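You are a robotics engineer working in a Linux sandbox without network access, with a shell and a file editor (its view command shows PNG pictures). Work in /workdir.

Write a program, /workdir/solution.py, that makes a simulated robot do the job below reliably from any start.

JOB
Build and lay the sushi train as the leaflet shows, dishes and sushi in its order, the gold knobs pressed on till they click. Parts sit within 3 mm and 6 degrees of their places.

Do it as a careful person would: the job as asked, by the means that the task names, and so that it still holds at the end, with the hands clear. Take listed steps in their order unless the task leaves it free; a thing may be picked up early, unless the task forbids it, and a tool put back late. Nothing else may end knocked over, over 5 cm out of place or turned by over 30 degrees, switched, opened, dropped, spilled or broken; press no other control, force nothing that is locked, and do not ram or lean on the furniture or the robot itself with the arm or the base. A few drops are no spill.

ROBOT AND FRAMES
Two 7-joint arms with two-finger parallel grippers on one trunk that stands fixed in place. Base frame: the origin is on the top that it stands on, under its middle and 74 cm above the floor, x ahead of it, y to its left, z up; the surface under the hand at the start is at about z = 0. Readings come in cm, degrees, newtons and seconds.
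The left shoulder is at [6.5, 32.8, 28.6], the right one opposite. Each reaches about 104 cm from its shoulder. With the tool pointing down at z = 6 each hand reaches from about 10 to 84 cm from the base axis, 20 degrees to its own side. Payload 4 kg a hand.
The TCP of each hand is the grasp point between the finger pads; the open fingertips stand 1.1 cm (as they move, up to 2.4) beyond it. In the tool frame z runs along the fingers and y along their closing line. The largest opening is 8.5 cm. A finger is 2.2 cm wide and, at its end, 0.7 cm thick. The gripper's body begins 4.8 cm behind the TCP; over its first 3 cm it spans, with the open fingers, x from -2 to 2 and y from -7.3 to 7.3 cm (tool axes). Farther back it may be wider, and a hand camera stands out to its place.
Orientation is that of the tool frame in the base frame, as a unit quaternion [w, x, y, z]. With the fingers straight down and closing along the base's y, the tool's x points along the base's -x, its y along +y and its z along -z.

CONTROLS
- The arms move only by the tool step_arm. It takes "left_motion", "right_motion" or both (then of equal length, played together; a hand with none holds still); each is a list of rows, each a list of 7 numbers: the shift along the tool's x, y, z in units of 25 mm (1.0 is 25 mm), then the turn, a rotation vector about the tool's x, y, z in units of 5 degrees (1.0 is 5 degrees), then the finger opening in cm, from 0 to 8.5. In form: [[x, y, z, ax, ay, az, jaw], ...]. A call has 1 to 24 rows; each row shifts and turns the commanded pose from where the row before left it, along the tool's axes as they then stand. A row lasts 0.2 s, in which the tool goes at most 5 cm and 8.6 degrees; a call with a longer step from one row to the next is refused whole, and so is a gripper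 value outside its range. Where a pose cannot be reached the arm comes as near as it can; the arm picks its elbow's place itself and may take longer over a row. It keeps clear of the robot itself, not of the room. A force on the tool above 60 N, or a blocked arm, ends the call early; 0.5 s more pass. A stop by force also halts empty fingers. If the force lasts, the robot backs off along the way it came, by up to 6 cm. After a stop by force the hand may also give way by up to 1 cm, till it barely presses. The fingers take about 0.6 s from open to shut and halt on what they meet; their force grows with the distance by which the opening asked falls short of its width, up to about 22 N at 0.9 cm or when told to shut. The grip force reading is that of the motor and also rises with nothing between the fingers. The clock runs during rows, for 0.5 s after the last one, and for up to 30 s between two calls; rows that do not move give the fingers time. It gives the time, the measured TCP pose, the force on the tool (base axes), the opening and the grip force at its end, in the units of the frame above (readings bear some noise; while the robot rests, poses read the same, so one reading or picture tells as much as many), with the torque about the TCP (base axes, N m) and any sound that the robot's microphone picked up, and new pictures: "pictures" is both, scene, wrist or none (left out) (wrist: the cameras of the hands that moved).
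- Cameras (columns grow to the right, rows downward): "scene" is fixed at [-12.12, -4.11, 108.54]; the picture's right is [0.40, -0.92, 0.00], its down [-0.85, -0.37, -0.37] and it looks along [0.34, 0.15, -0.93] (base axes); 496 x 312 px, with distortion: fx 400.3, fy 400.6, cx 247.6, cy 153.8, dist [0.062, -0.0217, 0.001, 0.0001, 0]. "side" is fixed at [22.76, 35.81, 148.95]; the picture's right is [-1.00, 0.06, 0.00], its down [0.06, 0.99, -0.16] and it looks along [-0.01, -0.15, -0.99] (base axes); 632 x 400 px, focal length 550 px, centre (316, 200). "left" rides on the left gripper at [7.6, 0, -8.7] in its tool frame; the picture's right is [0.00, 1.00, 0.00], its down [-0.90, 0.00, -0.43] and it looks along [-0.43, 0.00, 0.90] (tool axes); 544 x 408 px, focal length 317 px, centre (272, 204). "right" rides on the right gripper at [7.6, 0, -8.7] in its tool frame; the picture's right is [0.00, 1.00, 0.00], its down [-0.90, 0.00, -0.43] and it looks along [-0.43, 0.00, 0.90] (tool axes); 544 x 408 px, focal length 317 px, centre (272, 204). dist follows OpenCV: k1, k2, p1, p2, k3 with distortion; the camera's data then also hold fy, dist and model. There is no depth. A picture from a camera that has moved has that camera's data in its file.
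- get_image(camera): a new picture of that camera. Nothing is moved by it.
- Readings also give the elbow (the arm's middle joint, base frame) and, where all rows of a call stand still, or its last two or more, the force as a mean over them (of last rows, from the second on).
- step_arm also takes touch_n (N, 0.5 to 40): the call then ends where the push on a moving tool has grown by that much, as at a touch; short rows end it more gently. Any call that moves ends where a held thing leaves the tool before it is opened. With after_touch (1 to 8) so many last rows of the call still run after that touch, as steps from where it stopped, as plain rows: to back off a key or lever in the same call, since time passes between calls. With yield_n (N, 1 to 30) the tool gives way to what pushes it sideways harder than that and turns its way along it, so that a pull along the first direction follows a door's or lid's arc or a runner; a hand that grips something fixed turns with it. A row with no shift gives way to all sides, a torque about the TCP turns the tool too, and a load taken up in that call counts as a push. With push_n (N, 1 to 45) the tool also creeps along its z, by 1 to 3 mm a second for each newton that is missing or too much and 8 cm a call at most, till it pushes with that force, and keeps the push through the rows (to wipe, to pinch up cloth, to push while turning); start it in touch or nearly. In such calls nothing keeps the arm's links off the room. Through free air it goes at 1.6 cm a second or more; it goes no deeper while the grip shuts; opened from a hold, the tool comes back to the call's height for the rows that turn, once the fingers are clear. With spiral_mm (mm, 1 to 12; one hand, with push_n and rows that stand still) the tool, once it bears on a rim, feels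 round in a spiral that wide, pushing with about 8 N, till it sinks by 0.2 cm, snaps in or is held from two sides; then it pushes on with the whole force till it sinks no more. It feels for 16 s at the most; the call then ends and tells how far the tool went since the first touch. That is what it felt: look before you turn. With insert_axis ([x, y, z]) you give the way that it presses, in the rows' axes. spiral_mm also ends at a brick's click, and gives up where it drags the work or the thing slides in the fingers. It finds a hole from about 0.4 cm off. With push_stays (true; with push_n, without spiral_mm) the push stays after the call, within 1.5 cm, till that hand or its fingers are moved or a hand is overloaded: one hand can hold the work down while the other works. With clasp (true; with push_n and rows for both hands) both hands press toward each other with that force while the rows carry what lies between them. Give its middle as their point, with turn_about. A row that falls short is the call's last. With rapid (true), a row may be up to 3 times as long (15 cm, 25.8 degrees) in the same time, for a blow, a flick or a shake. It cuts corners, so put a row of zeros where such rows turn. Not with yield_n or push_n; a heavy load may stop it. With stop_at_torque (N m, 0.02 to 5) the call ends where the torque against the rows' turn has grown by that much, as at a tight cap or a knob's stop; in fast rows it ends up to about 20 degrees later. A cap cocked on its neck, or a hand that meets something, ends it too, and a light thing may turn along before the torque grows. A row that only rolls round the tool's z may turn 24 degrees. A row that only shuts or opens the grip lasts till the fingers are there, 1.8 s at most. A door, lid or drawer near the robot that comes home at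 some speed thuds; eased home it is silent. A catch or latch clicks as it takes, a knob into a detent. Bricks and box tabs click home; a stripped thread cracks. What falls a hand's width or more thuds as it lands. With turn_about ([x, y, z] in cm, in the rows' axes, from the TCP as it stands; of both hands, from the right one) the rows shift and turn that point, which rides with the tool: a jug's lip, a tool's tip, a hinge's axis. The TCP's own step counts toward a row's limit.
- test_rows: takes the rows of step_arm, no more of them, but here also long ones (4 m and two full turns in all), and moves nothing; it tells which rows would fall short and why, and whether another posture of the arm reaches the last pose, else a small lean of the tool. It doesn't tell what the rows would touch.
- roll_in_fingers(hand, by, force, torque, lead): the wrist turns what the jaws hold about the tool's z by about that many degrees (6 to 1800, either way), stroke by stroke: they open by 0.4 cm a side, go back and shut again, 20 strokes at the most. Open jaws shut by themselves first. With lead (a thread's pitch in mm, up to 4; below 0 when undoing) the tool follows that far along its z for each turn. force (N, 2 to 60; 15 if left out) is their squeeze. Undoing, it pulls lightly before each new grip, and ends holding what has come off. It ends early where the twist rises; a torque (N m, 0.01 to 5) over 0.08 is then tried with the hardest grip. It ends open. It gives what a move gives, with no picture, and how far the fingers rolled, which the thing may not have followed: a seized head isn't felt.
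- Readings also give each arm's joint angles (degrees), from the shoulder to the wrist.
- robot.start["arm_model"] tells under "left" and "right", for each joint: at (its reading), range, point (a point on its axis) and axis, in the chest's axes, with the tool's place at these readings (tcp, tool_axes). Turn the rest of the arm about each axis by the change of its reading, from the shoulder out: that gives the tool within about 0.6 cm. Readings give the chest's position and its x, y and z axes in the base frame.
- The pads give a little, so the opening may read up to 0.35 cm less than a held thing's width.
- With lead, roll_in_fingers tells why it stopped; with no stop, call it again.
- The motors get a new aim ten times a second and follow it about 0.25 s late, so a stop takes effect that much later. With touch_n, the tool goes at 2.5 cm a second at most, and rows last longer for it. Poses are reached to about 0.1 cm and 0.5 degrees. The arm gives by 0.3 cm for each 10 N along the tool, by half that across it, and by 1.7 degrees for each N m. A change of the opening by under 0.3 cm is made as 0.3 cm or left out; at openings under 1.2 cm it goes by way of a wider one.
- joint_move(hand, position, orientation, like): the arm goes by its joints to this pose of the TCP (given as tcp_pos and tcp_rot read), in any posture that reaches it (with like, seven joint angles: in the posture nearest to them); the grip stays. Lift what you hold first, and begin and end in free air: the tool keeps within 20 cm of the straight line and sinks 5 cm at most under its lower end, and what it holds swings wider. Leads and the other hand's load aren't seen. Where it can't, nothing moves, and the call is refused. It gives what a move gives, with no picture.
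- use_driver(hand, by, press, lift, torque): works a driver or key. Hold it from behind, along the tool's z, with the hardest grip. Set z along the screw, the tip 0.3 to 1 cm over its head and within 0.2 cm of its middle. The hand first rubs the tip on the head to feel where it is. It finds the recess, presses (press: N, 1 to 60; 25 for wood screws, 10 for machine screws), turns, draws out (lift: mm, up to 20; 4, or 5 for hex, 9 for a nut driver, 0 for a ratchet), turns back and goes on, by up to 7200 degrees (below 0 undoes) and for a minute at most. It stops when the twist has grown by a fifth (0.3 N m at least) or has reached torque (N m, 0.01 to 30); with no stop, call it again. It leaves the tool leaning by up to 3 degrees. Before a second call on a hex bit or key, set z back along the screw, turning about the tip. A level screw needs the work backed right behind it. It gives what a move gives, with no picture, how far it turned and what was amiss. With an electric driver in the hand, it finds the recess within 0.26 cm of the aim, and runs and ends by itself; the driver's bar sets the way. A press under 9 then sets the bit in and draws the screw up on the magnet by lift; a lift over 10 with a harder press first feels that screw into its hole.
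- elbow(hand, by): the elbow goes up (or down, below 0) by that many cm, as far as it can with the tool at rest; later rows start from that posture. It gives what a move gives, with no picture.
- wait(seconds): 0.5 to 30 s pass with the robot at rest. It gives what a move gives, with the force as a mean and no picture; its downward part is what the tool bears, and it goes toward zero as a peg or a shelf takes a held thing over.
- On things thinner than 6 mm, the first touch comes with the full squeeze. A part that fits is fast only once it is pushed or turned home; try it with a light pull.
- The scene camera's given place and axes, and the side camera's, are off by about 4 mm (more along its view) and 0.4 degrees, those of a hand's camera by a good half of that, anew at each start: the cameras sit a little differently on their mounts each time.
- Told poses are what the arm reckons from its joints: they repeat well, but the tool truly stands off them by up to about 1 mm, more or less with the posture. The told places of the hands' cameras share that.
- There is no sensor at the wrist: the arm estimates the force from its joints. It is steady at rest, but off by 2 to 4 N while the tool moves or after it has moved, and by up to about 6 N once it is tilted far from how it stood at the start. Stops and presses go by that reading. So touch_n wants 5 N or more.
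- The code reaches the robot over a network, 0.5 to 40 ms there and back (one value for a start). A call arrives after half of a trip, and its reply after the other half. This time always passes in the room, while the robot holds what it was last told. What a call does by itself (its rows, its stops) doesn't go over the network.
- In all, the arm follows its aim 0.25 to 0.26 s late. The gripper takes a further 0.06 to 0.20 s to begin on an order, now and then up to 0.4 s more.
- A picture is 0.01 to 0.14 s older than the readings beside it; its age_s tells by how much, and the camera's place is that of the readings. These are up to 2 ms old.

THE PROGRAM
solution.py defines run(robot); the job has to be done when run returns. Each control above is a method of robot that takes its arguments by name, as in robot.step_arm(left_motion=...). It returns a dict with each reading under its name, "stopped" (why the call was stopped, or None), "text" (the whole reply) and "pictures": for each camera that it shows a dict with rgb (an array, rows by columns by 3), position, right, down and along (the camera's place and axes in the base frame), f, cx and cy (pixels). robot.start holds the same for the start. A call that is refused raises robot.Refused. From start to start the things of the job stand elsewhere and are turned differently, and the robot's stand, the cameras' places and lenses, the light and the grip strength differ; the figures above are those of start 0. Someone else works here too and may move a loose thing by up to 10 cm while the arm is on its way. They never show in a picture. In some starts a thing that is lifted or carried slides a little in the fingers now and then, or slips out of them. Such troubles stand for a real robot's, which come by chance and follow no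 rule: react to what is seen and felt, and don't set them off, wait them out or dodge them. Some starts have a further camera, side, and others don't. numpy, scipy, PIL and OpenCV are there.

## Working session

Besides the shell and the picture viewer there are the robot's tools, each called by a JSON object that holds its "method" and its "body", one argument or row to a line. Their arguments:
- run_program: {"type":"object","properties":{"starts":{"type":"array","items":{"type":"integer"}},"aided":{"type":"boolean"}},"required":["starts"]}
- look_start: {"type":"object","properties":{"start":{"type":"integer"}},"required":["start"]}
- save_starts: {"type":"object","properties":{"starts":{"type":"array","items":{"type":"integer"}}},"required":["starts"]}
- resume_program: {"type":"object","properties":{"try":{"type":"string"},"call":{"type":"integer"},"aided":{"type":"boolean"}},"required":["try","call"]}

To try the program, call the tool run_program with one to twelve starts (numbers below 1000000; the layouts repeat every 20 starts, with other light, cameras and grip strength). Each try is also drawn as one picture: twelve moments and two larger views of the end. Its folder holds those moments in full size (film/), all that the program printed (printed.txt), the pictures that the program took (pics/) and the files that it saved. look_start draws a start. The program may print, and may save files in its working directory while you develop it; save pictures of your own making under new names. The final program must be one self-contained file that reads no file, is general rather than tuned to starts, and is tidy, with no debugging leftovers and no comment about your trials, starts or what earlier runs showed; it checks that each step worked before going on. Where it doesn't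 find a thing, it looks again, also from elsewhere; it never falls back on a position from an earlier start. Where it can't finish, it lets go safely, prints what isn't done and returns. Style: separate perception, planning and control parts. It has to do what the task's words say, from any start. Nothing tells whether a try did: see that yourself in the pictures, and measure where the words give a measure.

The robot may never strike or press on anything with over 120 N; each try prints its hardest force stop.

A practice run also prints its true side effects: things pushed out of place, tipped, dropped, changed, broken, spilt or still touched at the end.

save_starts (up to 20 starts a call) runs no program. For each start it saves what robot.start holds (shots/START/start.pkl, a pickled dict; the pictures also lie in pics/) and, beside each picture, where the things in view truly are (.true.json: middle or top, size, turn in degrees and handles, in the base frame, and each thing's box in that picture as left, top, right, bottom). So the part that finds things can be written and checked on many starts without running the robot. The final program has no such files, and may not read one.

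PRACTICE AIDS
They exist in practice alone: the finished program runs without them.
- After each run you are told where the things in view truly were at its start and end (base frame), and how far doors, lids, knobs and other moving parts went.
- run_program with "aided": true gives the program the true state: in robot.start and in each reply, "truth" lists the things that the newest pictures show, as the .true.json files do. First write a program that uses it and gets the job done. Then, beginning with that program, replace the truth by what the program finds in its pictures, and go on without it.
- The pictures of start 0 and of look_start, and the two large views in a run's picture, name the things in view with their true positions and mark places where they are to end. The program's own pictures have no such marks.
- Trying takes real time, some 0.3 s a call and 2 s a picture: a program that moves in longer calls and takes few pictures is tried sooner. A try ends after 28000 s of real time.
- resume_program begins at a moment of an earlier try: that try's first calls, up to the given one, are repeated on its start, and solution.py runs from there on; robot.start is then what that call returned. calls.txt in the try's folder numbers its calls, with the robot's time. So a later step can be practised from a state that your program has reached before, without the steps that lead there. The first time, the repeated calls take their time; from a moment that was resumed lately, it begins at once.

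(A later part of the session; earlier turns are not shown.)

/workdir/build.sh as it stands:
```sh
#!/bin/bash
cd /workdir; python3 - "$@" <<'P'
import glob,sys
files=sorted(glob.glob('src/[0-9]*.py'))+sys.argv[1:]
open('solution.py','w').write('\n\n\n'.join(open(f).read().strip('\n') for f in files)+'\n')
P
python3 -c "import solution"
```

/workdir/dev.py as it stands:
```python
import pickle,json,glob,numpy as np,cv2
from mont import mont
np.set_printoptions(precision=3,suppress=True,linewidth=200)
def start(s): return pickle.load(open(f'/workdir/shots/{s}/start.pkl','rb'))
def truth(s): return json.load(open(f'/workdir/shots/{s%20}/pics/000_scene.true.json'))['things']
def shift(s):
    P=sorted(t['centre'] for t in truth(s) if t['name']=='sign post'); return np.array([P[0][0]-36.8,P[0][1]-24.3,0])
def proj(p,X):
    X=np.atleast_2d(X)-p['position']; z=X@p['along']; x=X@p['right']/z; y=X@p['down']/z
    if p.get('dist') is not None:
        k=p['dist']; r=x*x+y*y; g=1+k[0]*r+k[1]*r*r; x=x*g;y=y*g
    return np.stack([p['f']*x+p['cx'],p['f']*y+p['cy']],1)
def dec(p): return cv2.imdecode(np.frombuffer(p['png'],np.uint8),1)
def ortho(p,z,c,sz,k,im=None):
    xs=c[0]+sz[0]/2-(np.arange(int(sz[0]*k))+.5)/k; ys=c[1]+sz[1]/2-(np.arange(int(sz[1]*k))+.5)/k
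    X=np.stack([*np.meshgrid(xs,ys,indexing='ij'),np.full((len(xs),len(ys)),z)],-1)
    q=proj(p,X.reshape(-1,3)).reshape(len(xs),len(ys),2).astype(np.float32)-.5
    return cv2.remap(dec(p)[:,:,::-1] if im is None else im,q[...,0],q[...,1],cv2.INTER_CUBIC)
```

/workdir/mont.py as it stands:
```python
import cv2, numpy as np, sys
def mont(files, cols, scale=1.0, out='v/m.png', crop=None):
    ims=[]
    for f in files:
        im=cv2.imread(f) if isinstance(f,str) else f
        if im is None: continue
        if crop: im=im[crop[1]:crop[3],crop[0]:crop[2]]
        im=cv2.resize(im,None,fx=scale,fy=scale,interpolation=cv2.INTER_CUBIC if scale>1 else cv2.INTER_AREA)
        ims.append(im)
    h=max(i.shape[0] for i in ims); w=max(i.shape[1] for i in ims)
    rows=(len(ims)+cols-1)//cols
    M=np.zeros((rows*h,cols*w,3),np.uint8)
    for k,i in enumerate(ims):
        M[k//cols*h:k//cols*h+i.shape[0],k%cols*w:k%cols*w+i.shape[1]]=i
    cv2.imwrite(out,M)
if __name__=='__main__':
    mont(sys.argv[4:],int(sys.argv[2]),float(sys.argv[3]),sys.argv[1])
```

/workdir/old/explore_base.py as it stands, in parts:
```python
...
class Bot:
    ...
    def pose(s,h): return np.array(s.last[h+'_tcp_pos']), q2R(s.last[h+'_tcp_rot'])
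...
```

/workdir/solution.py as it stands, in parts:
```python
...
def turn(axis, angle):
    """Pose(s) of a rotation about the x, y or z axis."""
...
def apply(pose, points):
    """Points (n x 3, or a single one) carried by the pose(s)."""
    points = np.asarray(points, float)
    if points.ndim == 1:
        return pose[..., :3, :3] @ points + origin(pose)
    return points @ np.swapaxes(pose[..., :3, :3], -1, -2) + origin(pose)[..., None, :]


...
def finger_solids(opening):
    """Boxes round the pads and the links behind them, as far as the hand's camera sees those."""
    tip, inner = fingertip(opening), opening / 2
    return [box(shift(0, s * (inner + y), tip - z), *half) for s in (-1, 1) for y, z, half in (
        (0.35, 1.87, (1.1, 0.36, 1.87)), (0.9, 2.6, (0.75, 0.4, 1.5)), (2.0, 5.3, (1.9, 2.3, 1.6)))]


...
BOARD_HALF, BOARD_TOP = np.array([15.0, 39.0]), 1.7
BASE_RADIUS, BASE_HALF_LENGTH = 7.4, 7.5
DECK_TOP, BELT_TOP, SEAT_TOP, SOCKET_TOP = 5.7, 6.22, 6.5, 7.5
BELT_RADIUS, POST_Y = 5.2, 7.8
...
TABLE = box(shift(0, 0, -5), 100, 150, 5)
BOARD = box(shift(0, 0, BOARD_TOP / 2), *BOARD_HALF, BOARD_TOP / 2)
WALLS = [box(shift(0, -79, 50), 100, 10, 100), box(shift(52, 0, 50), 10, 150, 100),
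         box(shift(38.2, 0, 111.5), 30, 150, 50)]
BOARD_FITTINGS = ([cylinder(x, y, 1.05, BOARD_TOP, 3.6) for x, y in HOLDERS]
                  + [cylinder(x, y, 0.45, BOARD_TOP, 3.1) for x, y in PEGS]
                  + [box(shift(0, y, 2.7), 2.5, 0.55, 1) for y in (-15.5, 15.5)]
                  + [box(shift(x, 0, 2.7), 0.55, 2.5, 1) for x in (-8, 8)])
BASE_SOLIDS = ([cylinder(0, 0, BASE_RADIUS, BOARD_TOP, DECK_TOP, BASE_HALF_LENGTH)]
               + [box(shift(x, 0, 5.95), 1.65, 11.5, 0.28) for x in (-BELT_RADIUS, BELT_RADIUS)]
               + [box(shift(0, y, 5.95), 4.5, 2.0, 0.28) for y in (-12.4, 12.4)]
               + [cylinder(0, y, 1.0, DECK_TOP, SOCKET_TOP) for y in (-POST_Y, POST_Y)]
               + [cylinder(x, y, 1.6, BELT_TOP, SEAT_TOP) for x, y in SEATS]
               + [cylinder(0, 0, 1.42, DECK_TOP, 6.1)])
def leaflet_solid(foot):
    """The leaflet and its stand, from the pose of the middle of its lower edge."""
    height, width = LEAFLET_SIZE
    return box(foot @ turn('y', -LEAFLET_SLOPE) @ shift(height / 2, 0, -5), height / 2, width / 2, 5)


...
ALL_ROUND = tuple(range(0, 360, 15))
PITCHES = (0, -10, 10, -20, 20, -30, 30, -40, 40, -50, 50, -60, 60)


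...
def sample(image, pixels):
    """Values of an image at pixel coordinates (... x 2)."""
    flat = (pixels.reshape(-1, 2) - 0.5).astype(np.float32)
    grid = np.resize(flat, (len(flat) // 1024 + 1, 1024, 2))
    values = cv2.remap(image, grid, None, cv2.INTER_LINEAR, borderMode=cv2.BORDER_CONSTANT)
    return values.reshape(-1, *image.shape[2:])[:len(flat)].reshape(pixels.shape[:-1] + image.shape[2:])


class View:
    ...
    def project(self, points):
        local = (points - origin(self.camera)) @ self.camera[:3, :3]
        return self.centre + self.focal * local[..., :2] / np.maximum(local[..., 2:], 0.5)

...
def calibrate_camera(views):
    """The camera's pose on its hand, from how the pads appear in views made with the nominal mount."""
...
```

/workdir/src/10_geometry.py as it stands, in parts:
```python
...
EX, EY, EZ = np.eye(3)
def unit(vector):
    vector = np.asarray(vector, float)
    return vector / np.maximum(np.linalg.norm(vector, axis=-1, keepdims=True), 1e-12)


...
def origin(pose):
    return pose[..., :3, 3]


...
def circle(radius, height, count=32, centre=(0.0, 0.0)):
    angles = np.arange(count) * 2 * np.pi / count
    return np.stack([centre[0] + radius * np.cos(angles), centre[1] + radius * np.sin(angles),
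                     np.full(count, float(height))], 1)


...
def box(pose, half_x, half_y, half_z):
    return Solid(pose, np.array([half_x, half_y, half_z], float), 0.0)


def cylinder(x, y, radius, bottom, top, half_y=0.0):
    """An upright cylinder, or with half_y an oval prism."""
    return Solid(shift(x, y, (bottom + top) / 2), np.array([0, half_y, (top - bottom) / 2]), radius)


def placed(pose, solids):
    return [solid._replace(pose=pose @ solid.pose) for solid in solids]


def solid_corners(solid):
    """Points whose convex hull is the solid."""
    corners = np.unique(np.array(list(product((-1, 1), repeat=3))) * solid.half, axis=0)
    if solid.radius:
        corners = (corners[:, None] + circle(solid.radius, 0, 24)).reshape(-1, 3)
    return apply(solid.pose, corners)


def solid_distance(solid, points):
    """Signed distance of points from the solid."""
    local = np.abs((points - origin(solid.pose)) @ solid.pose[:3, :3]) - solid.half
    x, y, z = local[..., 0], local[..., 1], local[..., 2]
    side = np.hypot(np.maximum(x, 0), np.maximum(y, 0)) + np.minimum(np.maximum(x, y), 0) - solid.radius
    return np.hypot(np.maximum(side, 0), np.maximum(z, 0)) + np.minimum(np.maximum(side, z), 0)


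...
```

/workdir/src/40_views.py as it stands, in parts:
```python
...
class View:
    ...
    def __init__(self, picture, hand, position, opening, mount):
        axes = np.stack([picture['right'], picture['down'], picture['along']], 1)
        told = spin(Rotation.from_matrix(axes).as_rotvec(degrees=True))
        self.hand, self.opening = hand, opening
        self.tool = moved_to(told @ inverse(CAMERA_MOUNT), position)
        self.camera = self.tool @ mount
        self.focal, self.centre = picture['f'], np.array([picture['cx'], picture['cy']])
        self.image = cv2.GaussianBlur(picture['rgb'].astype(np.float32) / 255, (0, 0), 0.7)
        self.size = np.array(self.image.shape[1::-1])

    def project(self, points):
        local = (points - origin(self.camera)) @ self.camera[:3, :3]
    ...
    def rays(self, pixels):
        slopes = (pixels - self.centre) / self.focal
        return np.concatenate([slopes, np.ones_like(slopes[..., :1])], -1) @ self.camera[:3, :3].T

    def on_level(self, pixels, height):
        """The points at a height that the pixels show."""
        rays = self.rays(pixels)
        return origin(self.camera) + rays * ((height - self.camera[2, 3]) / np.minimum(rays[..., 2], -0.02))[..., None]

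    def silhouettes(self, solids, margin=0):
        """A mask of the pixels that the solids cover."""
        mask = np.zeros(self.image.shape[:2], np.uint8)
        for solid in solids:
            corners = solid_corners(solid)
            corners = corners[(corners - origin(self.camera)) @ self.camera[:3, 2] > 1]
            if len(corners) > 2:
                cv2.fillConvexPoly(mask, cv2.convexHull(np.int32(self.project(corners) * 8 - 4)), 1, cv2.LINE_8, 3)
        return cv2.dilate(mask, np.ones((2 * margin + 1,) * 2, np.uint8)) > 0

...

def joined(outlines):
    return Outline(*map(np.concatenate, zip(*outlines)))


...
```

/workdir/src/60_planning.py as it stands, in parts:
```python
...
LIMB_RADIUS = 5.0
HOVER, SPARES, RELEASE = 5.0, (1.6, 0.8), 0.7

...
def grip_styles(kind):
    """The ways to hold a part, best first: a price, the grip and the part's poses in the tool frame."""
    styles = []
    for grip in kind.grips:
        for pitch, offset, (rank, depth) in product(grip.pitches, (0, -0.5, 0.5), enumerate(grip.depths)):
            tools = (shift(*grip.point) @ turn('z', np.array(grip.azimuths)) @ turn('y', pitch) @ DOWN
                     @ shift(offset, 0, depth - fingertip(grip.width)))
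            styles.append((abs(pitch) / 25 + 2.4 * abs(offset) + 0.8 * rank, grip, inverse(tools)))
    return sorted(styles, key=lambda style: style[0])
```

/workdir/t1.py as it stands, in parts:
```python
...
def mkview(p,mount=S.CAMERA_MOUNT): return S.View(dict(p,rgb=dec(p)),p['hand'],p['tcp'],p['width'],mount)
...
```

View /workdir/v/m.png

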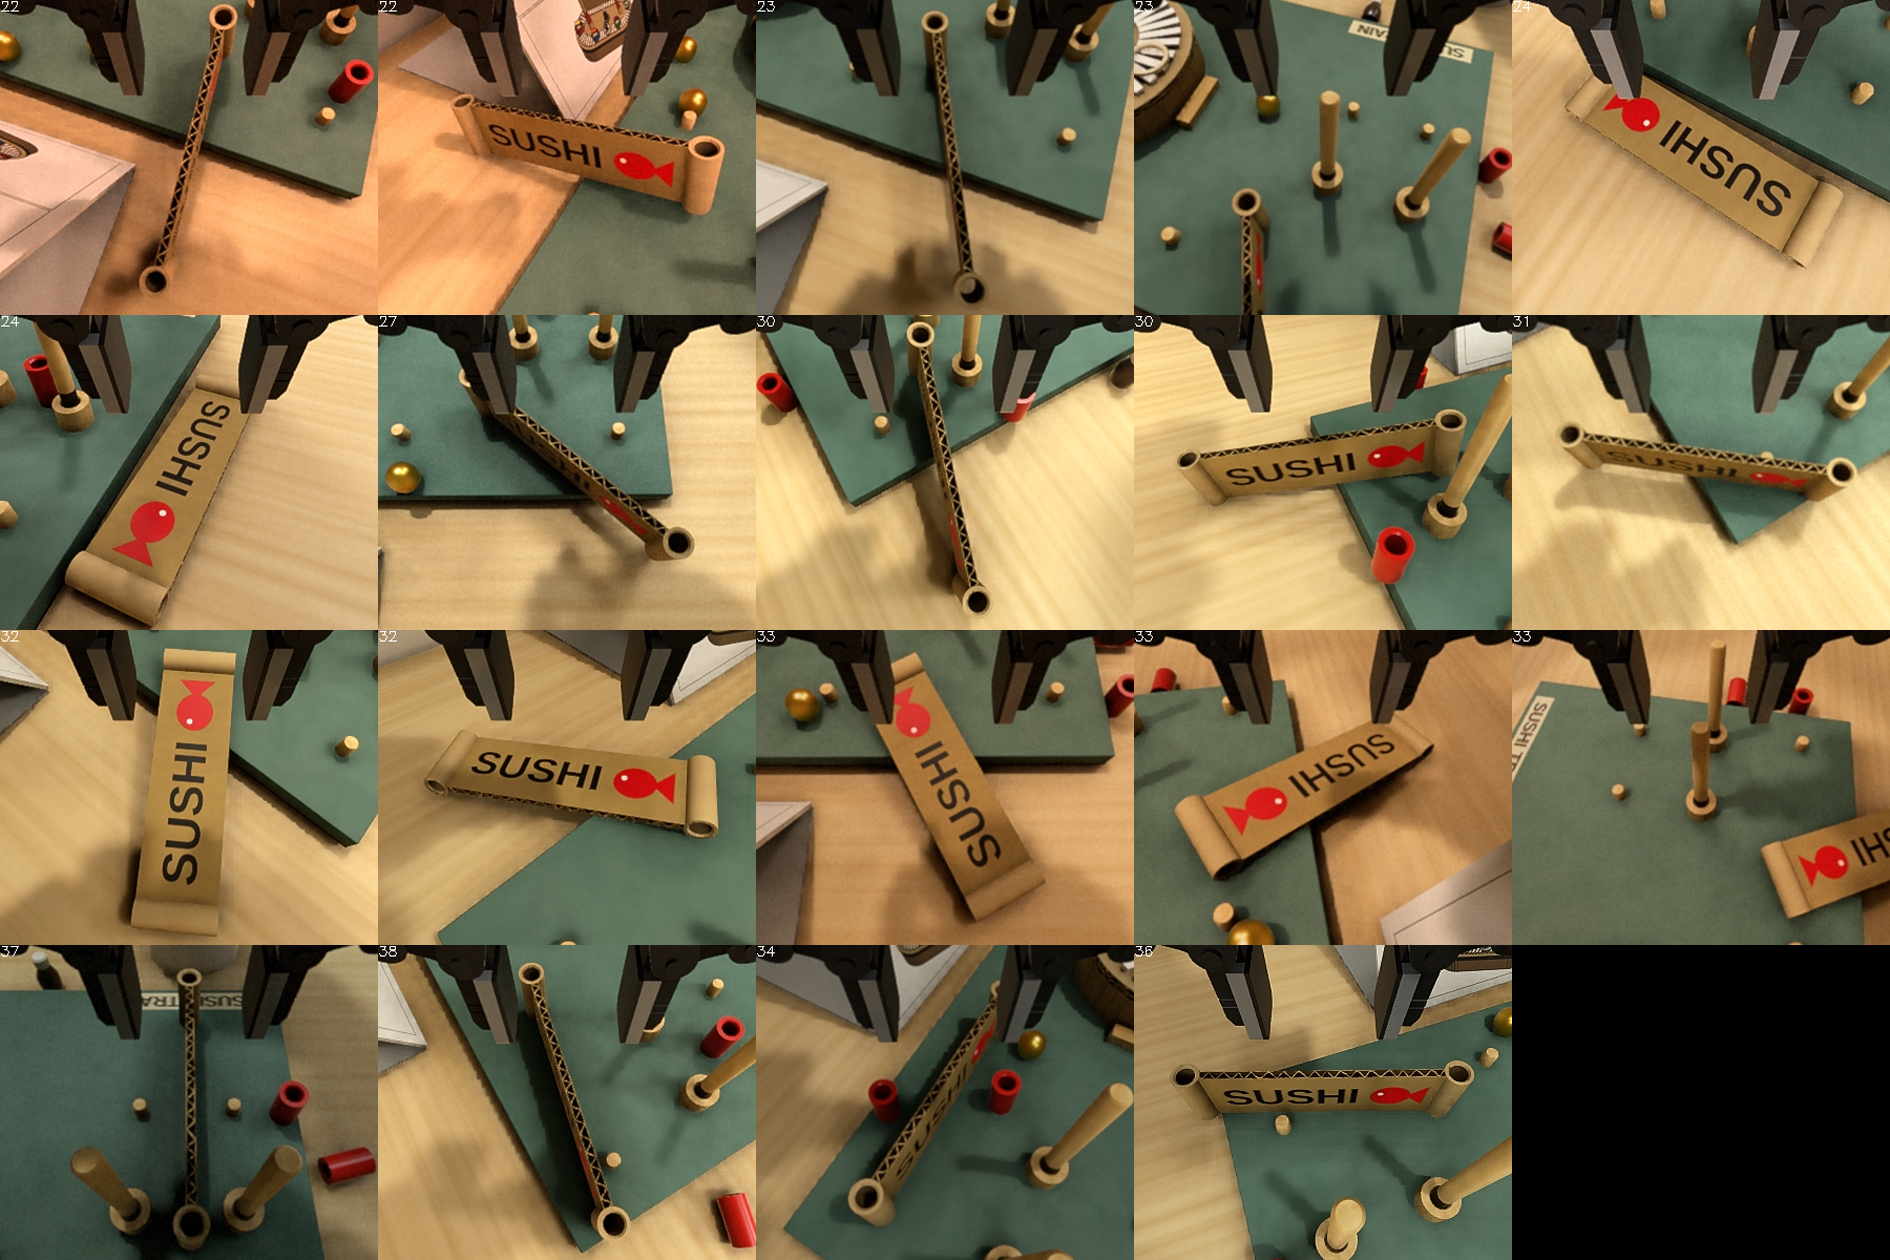

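```bash
cd /workdir && python3 - <<'P'
from dev import *
from t1 import mkview
import solution as S
o=[]
L=pickle.load(open(f'runs/012_start24/log.pkl','rb'))
M=S.calibrate_camera([mkview(L[0])])
for p in L:
    if 'sushi sign' in p['tag']:
        v=mkview(p,M); T=S.shift(32.3,53.2,1.05)@S.turn('z',177)
        x,y=np.meshgrid(np.arange(-10,10,.025),np.arange(3.5,-3.5,-.025))
        im=S.sample(v.image,v.project(S.apply(T,np.stack([x,y,0*x],-1).reshape(-1,3))).reshape(*x.shape,2))
        im=(im[...,::-1]*255).astype(np.uint8).copy()
        for k in range(-9,10): cv2.line(im,(400+40*k,0),(400+40*k,12+8*(k==0)),(255,0,0))
        for k in range(-3,4): cv2.line(im,(0,140+40*k),(12,140+40*k),(255,0,0))
        o.append(im)
L=pickle.load(open(f'runs/012_start38/log.pkl','rb'))
M=S.calibrate_camera([mkview(L[0])])
for p in L:
    if 'flask' in p['tag']:
        v=mkview(p,M); T=S.shift(22.3,38.8,1.0)@S.turn('z',10)
        x,y=np.meshgrid(np.arange(-4,4,.01),np.arange(1.4,-1.4,-.01))
        im=S.sample(v.image,v.project(S.apply(T,np.stack([x,y,0*x],-1).reshape(-1,3))).reshape(*x.shape,2))
        im=(im[...,::-1]*255).astype(np.uint8).copy()
        for k in range(-7,8): cv2.line(im,(400+50*k,0),(400+50*k,12+8*(k==0)),(255,0,0))
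        for k in range(-2,3): cv2.line(im,(0,140+50*k),(12,140+50*k),(255,0,0))
        o.append(im)
mont(o,2,1)
for s in (22,24,30,31,32,33,38):
    print(s,[(t['name'][:9],t['centre'],t['yaw'],t['tilt']) for t in truth(s) if t['tilt']>0])
P
```

```text
22 [('red post ', [34.6, 46.6, 0.9], 0.0, 90), ('slip-on s', [50.0, 33.5, 3.8], 5.0, 10), ('red foote', [46.9, -33.7, 1.7], -7.0, 67), ('blue foot', [17.5, -29.4, 1.1], 25.0, 33)]
24 [('slip-on s', [32.2, 53.2, 0.8], 177.0, 90), ('blue foot', [12.5, -5.2, 1.1], 48.0, 33), ('green foo', [12.5, -24.8, 1.1], -1.0, 33)]
30 [('slip-on s', [42.3, 36.4, 3.8], 72.0, 11), ('red foote', [49.5, -29.8, 1.7], 105.0, 67), ('black foo', [17.5, -27.1, 1.1], -65.0, 34)]
31 [('red post ', [34.3, 37.4, 0.9], -28.0, 90), ('blue foot', [24.7, -43.9, 1.6], 174.0, 57), ('cucumber ', [41.7, -44.9, 0.6], 0.0, 90)]
32 [('slip-on s', [51.9, 25.1, 1.7], 34.0, 91), ('egg nigir', [28.2, -45.5, 0.6], 0.0, 90)]
33 [('mini soy ', [14.1, 17.2, 0.9], -132.0, 101), ('red post ', [38.1, 37.1, 0.9], -1.0, 90), ('slip-on s', [50.2, 23.6, 1.8], 28.0, 93)]
38 [('mini soy ', [22.3, 38.8, 1.0], 10.0, 90), ('red post ', [39.0, 38.5, 0.9], 161.0, 90), ('egg nigir', [43.2, -44.1, 0.6], 0.0, 90), ('green foo', [21.9, -44.3, 1.1], 23.0, 33), ('black foo', [18.1, -18.6, 1.7], 93.0, 77)]
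```

View /workdir/v/m.png

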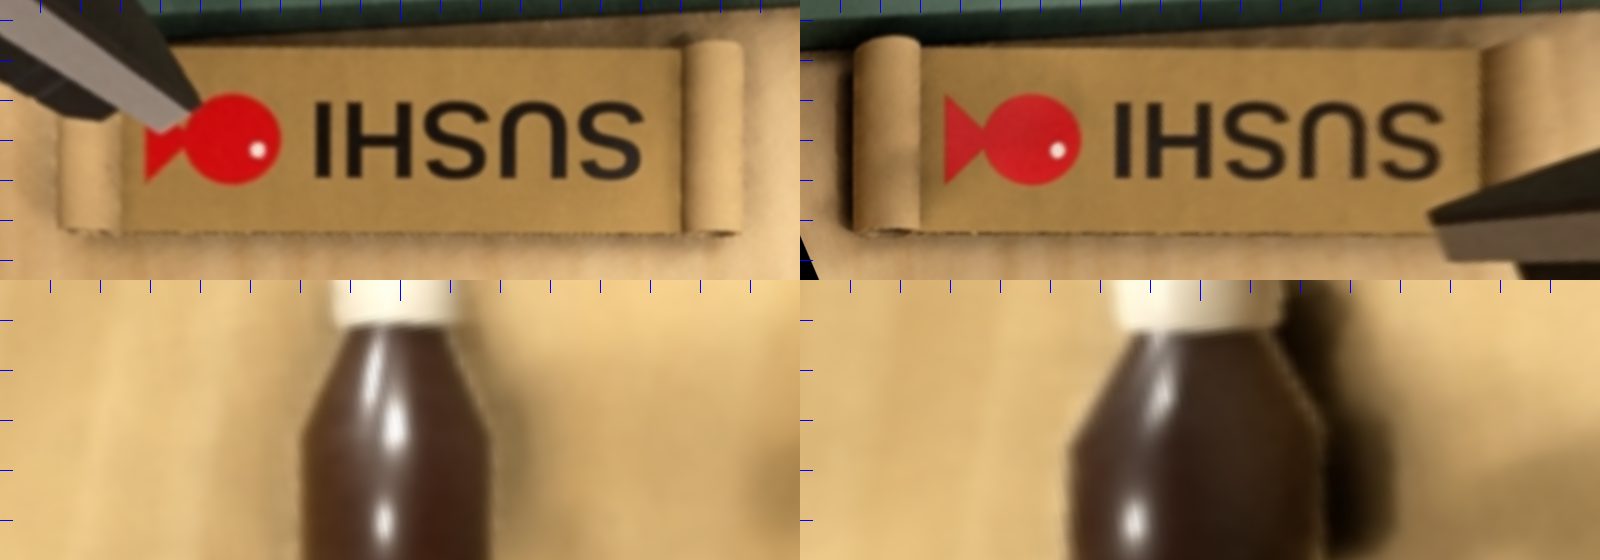

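```bash
cd /workdir && cat > src/35_part_model.py <<'E'
# ======================================================================================
# Models: the parts. A part's frame lies at its middle, z up, x along its length.
# ======================================================================================

Skin = namedtuple('Skin', 'points facets paints')
Skin.__doc__ = """Points on a part's hull, the outward area vector of each and the name of its paint."""
Grip = namedtuple('Grip', 'point width azimuths depths')
Grip.__doc__ = """A point between the pads, the ways to come at it and how far it may lie behind the fingertips."""
Kind = namedtuple('Kind', 'name height lofts solids grips squeeze period flips rests')
Kind.__doc__ = """squeeze: by how much the jaws are asked to fall short of its width; period: the turn about z
that leaves it the same (0: any); flips: either end may be up; rests: the ways in which it can lie."""

ROUND = circle(1, 0, 24)[:, :2]
OBLONG = np.array([(1, -0.8), (1, 0.8), (0.9, 1), (-0.9, 1), (-1, 0.8), (-1, -0.8), (-0.9, -1), (0.9, -1)])
ALL_ROUND = tuple(range(0, 360, 15))
UPRIGHT, ON_SIDE, ON_END, UPSIDE_DOWN = (0, 0, 0), (90, 0, 0), (0, 90, 0), (180, 0, 0)


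def loft(section, rows, place=shift()):
    """Rings of a section, from rows of size (or two half sizes), height and the paint up to that ring."""
    rings = [apply(place, np.c_[section * size, np.full(len(section), height)]) for size, height, _ in rows]
    return tuple((lower, upper, row[2]) for lower, upper, row in zip(rings, rings[1:], rows[1:]))


def upright_solid(radius, height):
    return [cylinder(0, 0, radius, -height / 2, height / 2)]


def tube_loft(outer, inner, half, paint, bore, place=shift()):
    return loft(ROUND, [(0, -half, None), (inner, -half, bore), (outer, -half, paint), (outer, half, paint),
                        (inner, half, paint), (0, half, bore)], place)


def sign_lofts():
    """Both tubes, and the panel as patches: its edges and on either face the card, the word and the fish."""
    def patch(place, left, right, low, high, paint):
        return (*(apply(place, [(left, 0, z), (right, 0, z)]) for z in (low, high)), paint)
    lofts = [band for x in (-POST_Y, POST_Y) for band in tube_loft(0.8, 0.57, 2.3, 'card', 'ink card', shift(x))]
    for half_turn in (0, 180):
        face = turn('z', half_turn) @ shift(0, -0.25)
        lofts += [patch(face, -7, 7, low, high, 'card') for low, high in ((-2.3, -1), (1, 2.3))]
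        lofts += [patch(face, left, right, -1, 1, paint) for left, right, paint in (
            (-7, -6.1, 'card'), (-6.1, 2.1, 'ink card'), (2.1, 3.1, 'card'), (3.1, 5.2, 'red'),
            (5.2, 6.35, 'red card'), (6.35, 7, 'card'))]
        lofts.append(patch(turn('x', half_turn + 90) @ shift(0, -2.3), -7, 7, -0.25, 0.25, 'ink card'))
    return tuple(lofts)


def dish_kind(paint):
    rows = [(0, -0.65, None), (1.15, -0.65, paint), (1.78, -0.05, paint), (1.8, 0.63, paint), (0, 0.63, paint)]
    return Kind('dish', 1.3, loft(ROUND, rows), upright_solid(1.8, 1.3),
                [Grip((0, 0, 0.25), 3.57, ALL_ROUND, (0.5, 0.25, 0.9))], 0.6, 0, False, (UPRIGHT, UPSIDE_DOWN))


def nigiri_kind(paint):
    rows = [(0, -0.8, None), ((0.95, 0.55), -0.8, 'rice'), ((1.08, 0.62), 0.25, 'rice'),
            ((1.15, 0.64), 0.25, paint), ((1.15, 0.64), 0.7, paint), ((1.05, 0.55), 0.8, paint), (0, 0.8, paint)]
    return Kind('nigiri', 1.6, loft(OBLONG, rows), [box(shift(), 1.15, 0.65, 0.8)],
                [Grip((0, 0, 0.5), 1.26, (0, 180), (0.35, 0.15)), Grip((0, 0, 0.5), 2.29, (90, 270), (0.35, 0.15))],
                0.32, 180, False, (UPRIGHT, ON_SIDE, ON_END, UPSIDE_DOWN))


FLASK = Kind('flask', 3.6,
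             loft(ROUND, [(0, -1.8, None), (0.93, -1.8, 'soy'), (0.99, -1.55, 'soy'), (0.99, -0.15, 'soy'),
                          (0.6, 0.92, 'soy'), (0.62, 1.8, 'white'), (0, 1.8, 'white')]),
             upright_solid(1.0, 3.6), [Grip((0, 0, -0.4), 1.97, ALL_ROUND, (0.6, 0.3))],
             0.6, 0, False, (UPRIGHT, ON_SIDE, (101, 0, 0)))
POST = Kind('post', 10.8,
            loft(ROUND, [(0, -5.4, None), (0.5, -5.4, 'ink'), (0.5, -2.8, 'ink'), (0.5, 5.25, 'wood'),
                         (0.38, 5.4, 'wood'), (0, 5.4, 'wood')]),
            upright_solid(0.5, 10.8), [Grip((0, 0, 2.0), 1.0, ALL_ROUND, (1.6, 0.8, 0.3))],
            1.0, 0, False, (UPRIGHT, ON_SIDE))
SLEEVE = Kind('sleeve', 3.0, tube_loft(0.89, 0.56, 1.5, 'red', 'red ink'), upright_solid(0.9, 3.0),
              [Grip((0, 0, 0.7), 1.77, ALL_ROUND, (0.6, 0.3))], 0.6, 0, True, (UPRIGHT, ON_SIDE))
SIGN = Kind('sign', 4.6, sign_lofts(),
            [box(shift(), 7.0, 0.3, 2.3)] + [cylinder(x, 0, 0.8, -2.3, 2.3) for x in (-POST_Y, POST_Y)],
            [Grip((0, 0, 0.7), 0.49, (0, 180), (1.4,))], 0.49, 180, False, (UPRIGHT, ON_SIDE))
KNOB = Kind('knob', 2.2,
            loft(ROUND, [(0, -1.1, None), (0.52, -1.1, 'gold ink'), (0.8, -1.1, 'gold'), (1.0, -0.55, 'gold'),
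                         (1.0, 0.2, 'gold'), (0.85, 0.65, 'gold'), (0.55, 0.98, 'gold'), (0, 1.1, 'gold')]),
            upright_solid(1.0, 2.2), [Grip((0, 0, -0.15), 1.99, ALL_ROUND, (0.6, 0.3))],
            1.0, 0, False, (UPRIGHT, ON_SIDE))
ROLL = Kind('roll', 1.5,
            loft(ROUND, [(0, -0.75, None), (0.87, -0.75, 'nori'), (0.87, 0.73, 'nori'), (0.78, 0.73, 'nori rice'),
                         (0.3, 0.73, 'rice'), (0, 0.73, 'rice cucumber')]),
            upright_solid(0.9, 1.5), [Grip((0, 0, 0.4), 1.7, ALL_ROUND, (0.35, 0.15))],
            0.27, 0, False, (UPRIGHT, ON_SIDE, UPSIDE_DOWN))


def skin_of(kind, count):
    """About that many points, spread evenly over a part."""
    bands = []
    for lower, upper, paint in kind.lofts:
        if len(lower) > 2:
            lower, upper = np.vstack([lower, lower[:1]]), np.vstack([upper, upper[:1]])
        facets = np.cross(upper[1:] - lower[:-1], upper[:-1] - lower[1:]) / 2
        bands.append((lower, upper, paint, np.linalg.norm(facets, axis=1)))
    total, pieces = sum(areas.sum() for *_, areas in bands), []
    for lower, upper, paint, areas in bands:
        number = max(int(count * areas.sum() / total), 4)
        steps = np.arange(number) + 0.5
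        around = np.interp(steps / number * areas.sum(), np.r_[0, areas.cumsum()], np.arange(len(areas) + 1))
        k, part, rise = around.astype(int), (around % 1)[:, None], (steps * 0.618034 % 1)[:, None]
        left, right = (lower[k + n] + rise * (upper[k + n] - lower[k + n]) for n in (0, 1))
        upward = (1 - part) * (upper[k] - lower[k]) + part * (upper[k + 1] - lower[k + 1])
        facets = np.cross(right - left, upward)
        pieces.append((left + part * (right - left), facets * areas.sum() / np.linalg.norm(facets, axis=1).sum(),
                       np.full(number, paint, object)))
    return Skin(*map(np.concatenate, zip(*pieces)))


class Part:
    """One part of the kit and what is known about it."""

    def __init__(self, name, kind, pose=None):
        self.name, self.kind, self.pose = name, kind, pose
        self.rough, self.fine = skin_of(kind, 240), skin_of(kind, 2400)
        self.hull = np.unique(np.vstack([ring for *rings, _ in kind.lofts for ring in rings]).round(2), axis=0)
        self.paints = sorted({paint for paints in self.rough.paints for paint in paints.split()})

    def solids(self):
        return [] if self.pose is None else placed(self.pose, self.kind.solids)


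class Scene:
    """Where things are believed to be."""

    def __init__(self):
        self.board = self.base = self.leaflet = None
        self.parts = []

    def room(self):
        return placed(self.board, WALLS) + [leaflet_solid(self.leaflet)]

    def ground(self):
        return placed(self.board, [TABLE, BOARD])

    def fixtures(self):
        return placed(self.board, BOARD_FITTINGS) + placed(self.base, BASE_SOLIDS)

    def things(self, without=None):
        return self.fixtures() + [s for part in self.parts if part is not without for s in part.solids()]

    def level(self, points, margin=0.0):
        """The height of what a part would rest on at these points; margin shrinks the board and the base."""
        on_board = (np.abs((points - origin(self.board)) @ self.board[:3, :2]) < BOARD_HALF - margin).all(-1)
        local = np.abs((points - origin(self.base)) @ self.base[:3, :2])
        radius = np.hypot(local[..., 0], np.maximum(local[..., 1] - BASE_HALF_LENGTH, 0))
        return np.select([np.abs(radius - BELT_RADIUS) < 1.6 - margin, radius < BASE_RADIUS - margin, on_board],
                         [BELT_TOP, DECK_TOP, BOARD_TOP], 0.0)
E
python3 - <<'P'
s=open('/workdir/src/60_planning.py').read()
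s=s.replace("product(grip.pitches,","product(PITCHES,").replace("HOVER, SPARES,","PITCHES = (0, -10, 10, -20, 20, -30, 30, -40, 40, -50, 50, -60, 60)\nHOVER, SPARES,")
open('/workdir/src/60_planning.py','w').write(s)
s=open('/workdir/src/10_geometry.py').read()
s=s.replace('''def solid_distance(''','''def ray_entries(solid, eye, rays):
    """At which multiple of each ray from the eye the solid begins; infinite where the ray misses it."""
    normals = np.vstack([circle(1, 0, 24 if solid.radius else 4), EZ, -EZ])
    offsets = np.abs(normals) @ solid.half + solid.radius * (normals[:, 2] == 0)
    normals = normals @ solid.pose[:3, :3].T
    slopes = np.tensordot(normals.astype(np.float32), rays, (1, -1)) + 1e-9
    ranges = (offsets - normals @ (eye - origin(solid.pose))).astype(np.float32)[:, None, None] / slopes
    entries, exits = np.where(slopes < 0, ranges, 0).max(0), np.where(slopes > 0, ranges, np.inf).min(0)
    return np.where(entries < exits, entries, np.inf)


def solid_distance(''')
open('/workdir/src/10_geometry.py','w').write(s)
s=open('/workdir/src/40_views.py').read()
old=s[s.index("    def silhouettes("):s.index("def joined(")]
new='''    def depths(self, solids):
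        """For each pixel, how far along the camera's axis the nearest of the solids is."""
        depths = np.full(self.image.shape[:2], np.inf, np.float32)
        for solid in solids:
            corners = solid_corners(solid)
            if ((corners - origin(self.camera)) @ self.camera[:3, 2]).max() > 0.5:
                pixels = self.project(corners)
                (left, top), (right, bottom) = np.clip([pixels.min(0), pixels.max(0) + 1], 0, self.size).astype(int)
                window = np.s_[top:bottom, left:right]
                if right > left and bottom > top:
                    depths[window] = np.minimum(depths[window], ray_entries(solid, origin(self.camera), self.grid[window]))
        return depths

    def silhouettes(self, solids, margin=0):
        return grown(np.isfinite(self.depths(solids)), margin)

    def fingers(self, margin=2):
        return self.silhouettes(placed(self.tool, finger_solids(self.opening)), margin)


def grown(mask, margin):
    return cv2.dilate(mask.astype(np.uint8), np.ones((2 * margin + 1,) * 2, np.uint8)) > 0


'''
s=s.replace(old,new)
s=s.replace("        self.size = np.array(self.image.shape[1::-1])\n","        self.size = np.array(self.image.shape[1::-1])\n        self.grid = self.rays(np.stack(np.meshgrid(*map(np.arange, self.size)), -1) + 0.5).astype(np.float32)\n")
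open('/workdir/src/40_views.py','w').write(s)
P
./build.sh && cat > data.py <<'E'
"""Logged pictures with calibrated cameras and true poses."""
from dev import *
import solution as S, time
from t1 import mkview
STARTS=(22,23,24,27,30,31,32,33,37,38,34,36)
def kind(name):
    w=name.split()
    if w[-1]=='dish': return S.dish_kind(w[0])
    if w[-1]=='nigiri': return S.nigiri_kind(w[0])
    return dict(flask=S.FLASK,post=S.POST,sleeve=S.SLEEVE,sign=S.SIGN,roll=S.ROLL,knob=S.KNOB)[w[-1]]
def load(s,run='012'):
    L=pickle.load(open(f'/workdir/runs/{run}_start{s}/log.pkl','rb'))
    M={h:S.calibrate_camera([mkview(next(p for p in L if p['hand']==h))]) for h in S.HANDS}
    V=[]
    for p in L:
        v=mkview(p,M[p['hand']]); v.tag=p['tag']; v.truth=p['truth']; v.tools=p['tools']; V.append(v)
    sc=S.Scene(); sc.board=sc.base=S.shift(*(np.array([33.8,-4,0])+shift(s))); sc.leaflet=sc.board@S.shift(17.5,0,0)
    for t in truth(s):
        p=S.Part(t['name'],kind(t['name']),S.shift(*t['centre'])@S.turn('z',t['yaw'])); p.t=t; sc.parts.append(p)
    return sc,V
def bgr(v,g=1): return (255*v.image[...,::-1]**g).astype(np.uint8).copy()
E
cat > t3.py <<'E'
from data import *
from collections import defaultdict
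D=defaultdict(list); rng=np.random.default_rng(0)
for s in STARTS:
    sc,V=load(s); B=defaultdict(list); loc=defaultdict(list)
    for v in V:
        hid=v.fingers(3)|v.silhouettes(sc.room()+S.TRUNK,6)|grown_ if False else v.fingers(3)|v.silhouettes(sc.room()+S.TRUNK,6)
        th=v.silhouettes(sc.things(),8); bd=v.silhouettes([sc.ground()[1]])
        X=v.on_level(np.stack(np.meshgrid(*map(np.arange,v.size)),-1)+.5,0)-S.origin(sc.board)
        near=(np.abs(X[...,0])<24)&(np.abs(X[...,1])<48)
        top=S.grown(~v.silhouettes([S.box(sc.board@S.shift(0,0,1.69),15,39,.01)]),4)
        for m,mask in (('board',~top&~th&~hid),('table',~S.grown(bd,4)&~th&~hid&near)):
            px=v.image[mask]
            if len(px): 
                px=px[rng.integers(0,len(px),len(px)//50+1)]; loc[v.hand,m].append(px)
                if m=='board' and v.tag=='survey': B[v.hand].append(px)
        for p in sc.parts:
            if p.t['tilt']>0 or (s==24 and 'red foot' in p.name): continue
            P=S.apply(p.pose,p.fine.points); F=p.fine.facets@p.pose[:3,:3].T; d=S.origin(v.camera)-P
            if np.linalg.norm(d.mean(0))>34: continue
            w=(F*S.unit(d)).sum(1); q=v.project(P)
            if not ((q>0)&(q<v.size)).all(): continue
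            dep=v.depths(sc.things(p)+sc.ground()[1:]); ok=(w>0)&(S.sample(np.minimum(dep,99),q)>-d@v.camera[:3,2])&(S.sample(hid.astype(np.float32),q)==0)
            for m in set(p.fine.paints):
                if ' ' in m: continue
                img=np.zeros(v.image.shape[:2],np.uint8); qq=q[ok&(p.fine.paints==m)].astype(int); img[qq[:,1],qq[:,0]]=1
                img=cv2.erode(cv2.morphologyEx(img,cv2.MORPH_CLOSE,np.ones((5,5))),np.ones((4,4)))
                if img.any(): loc[v.hand,m+(' dish' if m in('red','white') and 'dish' in p.name else '')].append(v.image[img>0])
    for h in S.HANDS:
        b=np.concatenate(B[h]); ref=np.percentile(b,70,axis=0); t=np.percentile(np.concatenate(loc[h,'table']),70,axis=0)
        print(s,h,'board',ref,'table/board',t/ref)
        for (g,m),px in loc.items():
            if g==h: D[m].append((s,h,ref,np.concatenate(px)))
pickle.dump(dict(D),open('/tmp/col.pkl','wb'))
E
time python3 t3.py
```

```text
22 left board [0.498 0.493 0.381] table/board [1.998 1.426 1.174]
22 right board [0.354 0.461 0.404] table/board [2.134 1.39  1.116]
23 left board [0.399 0.478 0.39 ] table/board [2.151 1.488 1.245]
23 right board [0.415 0.51  0.416] table/board [1.827 1.196 0.933]
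24 left board [0.35  0.425 0.358] table/board [2.505 1.705 1.422]
24 right board [0.297 0.363 0.299] table/board [2.22  1.437 1.137]
27 left board [0.4   0.506 0.43 ] table/board [2.343 1.585 1.316]
27 right board [0.339 0.428 0.377] table/board [2.212 1.44  1.175]
30 left board [0.412 0.52  0.431] table/board [2.257 1.558 1.309]
30 right board [0.363 0.449 0.37 ] table/board [1.978 1.276 0.995]
31 left board [0.436 0.556 0.465] table/board [2.284 1.626 1.392]
31 right board [0.392 0.502 0.414] table/board [1.843 1.206 0.951]
32 left board [0.398 0.479 0.381] table/board [2.291 1.611 1.376]
32 right board [0.369 0.469 0.381] table/board [1.879 1.226 0.96 ]
33 left board [0.395 0.423 0.322] table/board [2.168 1.559 1.338]
33 right board [0.343 0.415 0.34 ] table/board [1.971 1.301 1.022]
37 left board [0.251 0.333 0.282] table/board [2.328 1.517 1.243]
37 right board [0.335 0.406 0.321] table/board [2.068 1.34  1.06 ]
38 left board [0.343 0.429 0.346] table/board [2.606 1.757 1.481]
38 right board [0.325 0.412 0.331] table/board [1.934 1.214 0.931]
34 left board [0.302 0.378 0.313] table/board [2.449 1.624 1.347]
34 right board [0.31  0.387 0.322] table/board [2.077 1.33  1.058]
36 left board [0.335 0.429 0.356] table/board [2.421 1.643 1.383]
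36 right board [0.337 0.42  0.34 ] table/board [1.893 1.214 0.937]
real	0m19.075s
user	0m35.055s
sys	0m0.406s
```

```bash
cd /workdir && cat > t4.py <<'E'
from dev import *
D=pickle.load(open('/tmp/col.pkl','rb')); o=[]; rng=np.random.default_rng(0)
REF=np.array([.36,.45,.37])
for m,rows in D.items():
    px=np.concatenate([p[rng.integers(0,len(p),min(len(p),1500))]*REF/ref for s,h,ref,p in rows])
    l=np.log(px+.03); I=l.mean(1); a=l[:,0]-l[:,1]; b=l[:,2]-l[:,1]
    im=np.full((220,440,3),90,np.uint8); c=np.clip(px[:,::-1],0,1)*255
    def put(x,y): 
        k=(x>=0)&(x<440)&(y>=0)&(y<220); im[y[k].astype(int),x[k].astype(int)]=c[k]
    im[:,60]=im[65,:220]=im[:,280]=im[:,220]=im[0]=128
    put(60+a*65,65-b*65); put(280+(a if np.abs(np.median(a))>np.abs(np.median(b)) else -b)*65,10-I*60)
    cv2.putText(im,m,(2,215),0,.5,(255,255,255)); o.append(im)
    print(m,len(px),np.percentile(px,50,axis=0),'I',np.percentile(I,[2,16,50,84,98]),'a',np.percentile(a,[2,50,98]),'b',np.percentile(b,[2,50,98]))
mont(o,4,1.1)
E
python3 t4.py
```

```text
board 36000 [0.332 0.418 0.341] I [-2.141 -1.272 -0.937 -0.819 -0.696] a [-0.295 -0.215 -0.142] b [-0.347 -0.188 -0.16 ]
table 36000 [0.713 0.586 0.384] I [-1.739 -1.091 -0.553 -0.324 -0.205] a [0.067 0.194 0.326] b [-0.676 -0.399 -0.307]
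ink 153 [0.102 0.062 0.021] I [-2.908 -2.753 -2.523 -1.872 -1.293] a [0.228 0.335 0.518] b [-0.97  -0.672 -0.303]
wood 18000 [0.539 0.404 0.203] I [-1.57  -1.34  -0.956 -0.504 -0.313] a [0.082 0.263 0.368] b [-0.926 -0.633 -0.399]
red 17808 [0.385 0.075 0.037] I [-2.818 -2.441 -1.956 -1.27  -0.663] a [0.443 1.31  2.126] b [-0.718 -0.301 -0.042]
white 3704 [0.881 0.849 0.748] I [-1.447 -0.75  -0.156 -0.038  0.056] a [-0.037  0.065  0.193] b [-0.445 -0.124 -0.037]
soy 5296 [0.119 0.094 0.048] I [-3.22  -2.803 -2.177 -1.473 -0.607] a [-0.218  0.186  0.439] b [-0.698 -0.399 -0.097]
white dish 20636 [0.84  0.799 0.704] I [-1.362 -0.819 -0.218 -0.056  0.054] a [-0.09   0.054  0.133] b [-0.307 -0.123 -0.011]
beetroot 16980 [0.554 0.212 0.316] I [-2.245 -1.548 -1.025 -0.674 -0.381] a [0.251 0.828 1.584] b [-0.098  0.327  0.765]
carrot 14419 [0.908 0.461 0.137] I [-1.799 -1.488 -0.862 -0.587 -0.264] a [0.174 0.659 1.03 ] b [-1.725 -1.023 -0.289]
rice 11912 [0.556 0.517 0.423] I [-1.77  -1.351 -0.643 -0.132 -0.   ] a [-0.044  0.053  0.184] b [-0.41  -0.179 -0.081]
cucumber 12636 [0.287 0.501 0.136] I [-2.102 -1.663 -1.195 -0.887 -0.628] a [-0.684 -0.511 -0.206] b [-1.589 -1.122 -0.441]
egg 9973 [0.865 0.759 0.263] I [-1.607 -1.174 -0.519 -0.292 -0.166] a [0.025 0.147 0.256] b [-1.536 -0.975 -0.453]
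nori 4966 [0.018 0.023 0.012] I [-3.347 -3.227 -3.047 -2.615 -1.587] a [-0.361 -0.1    0.281] b [-0.546 -0.226 -0.042]
green 16275 [0.324 0.509 0.244] I [-2.68  -1.864 -0.983 -0.606 -0.085] a [-0.823 -0.417 -0.027] b [-1.215 -0.676 -0.061]
black 12557 [0.208 0.192 0.181] I [-2.987 -2.062 -1.499 -0.777 -0.074] a [-0.046  0.057  0.218] b [-0.273 -0.044  0.039]
card 9929 [0.389 0.28  0.134] I [-2.202 -1.737 -1.295 -0.946 -0.657] a [0.171 0.262 0.733] b [-0.976 -0.633 -0.4  ]
red dish 12000 [0.583 0.117 0.08 ] I [-2.717 -2.159 -1.542 -0.86  -0.197] a [0.206 1.35  2.11 ] b [-0.487 -0.241 -0.021]
blue 9688 [0.189 0.318 0.474] I [-2.553 -1.853 -1.095 -0.612 -0.099] a [-0.789 -0.404 -0.031] b [0.024 0.358 0.655]
```

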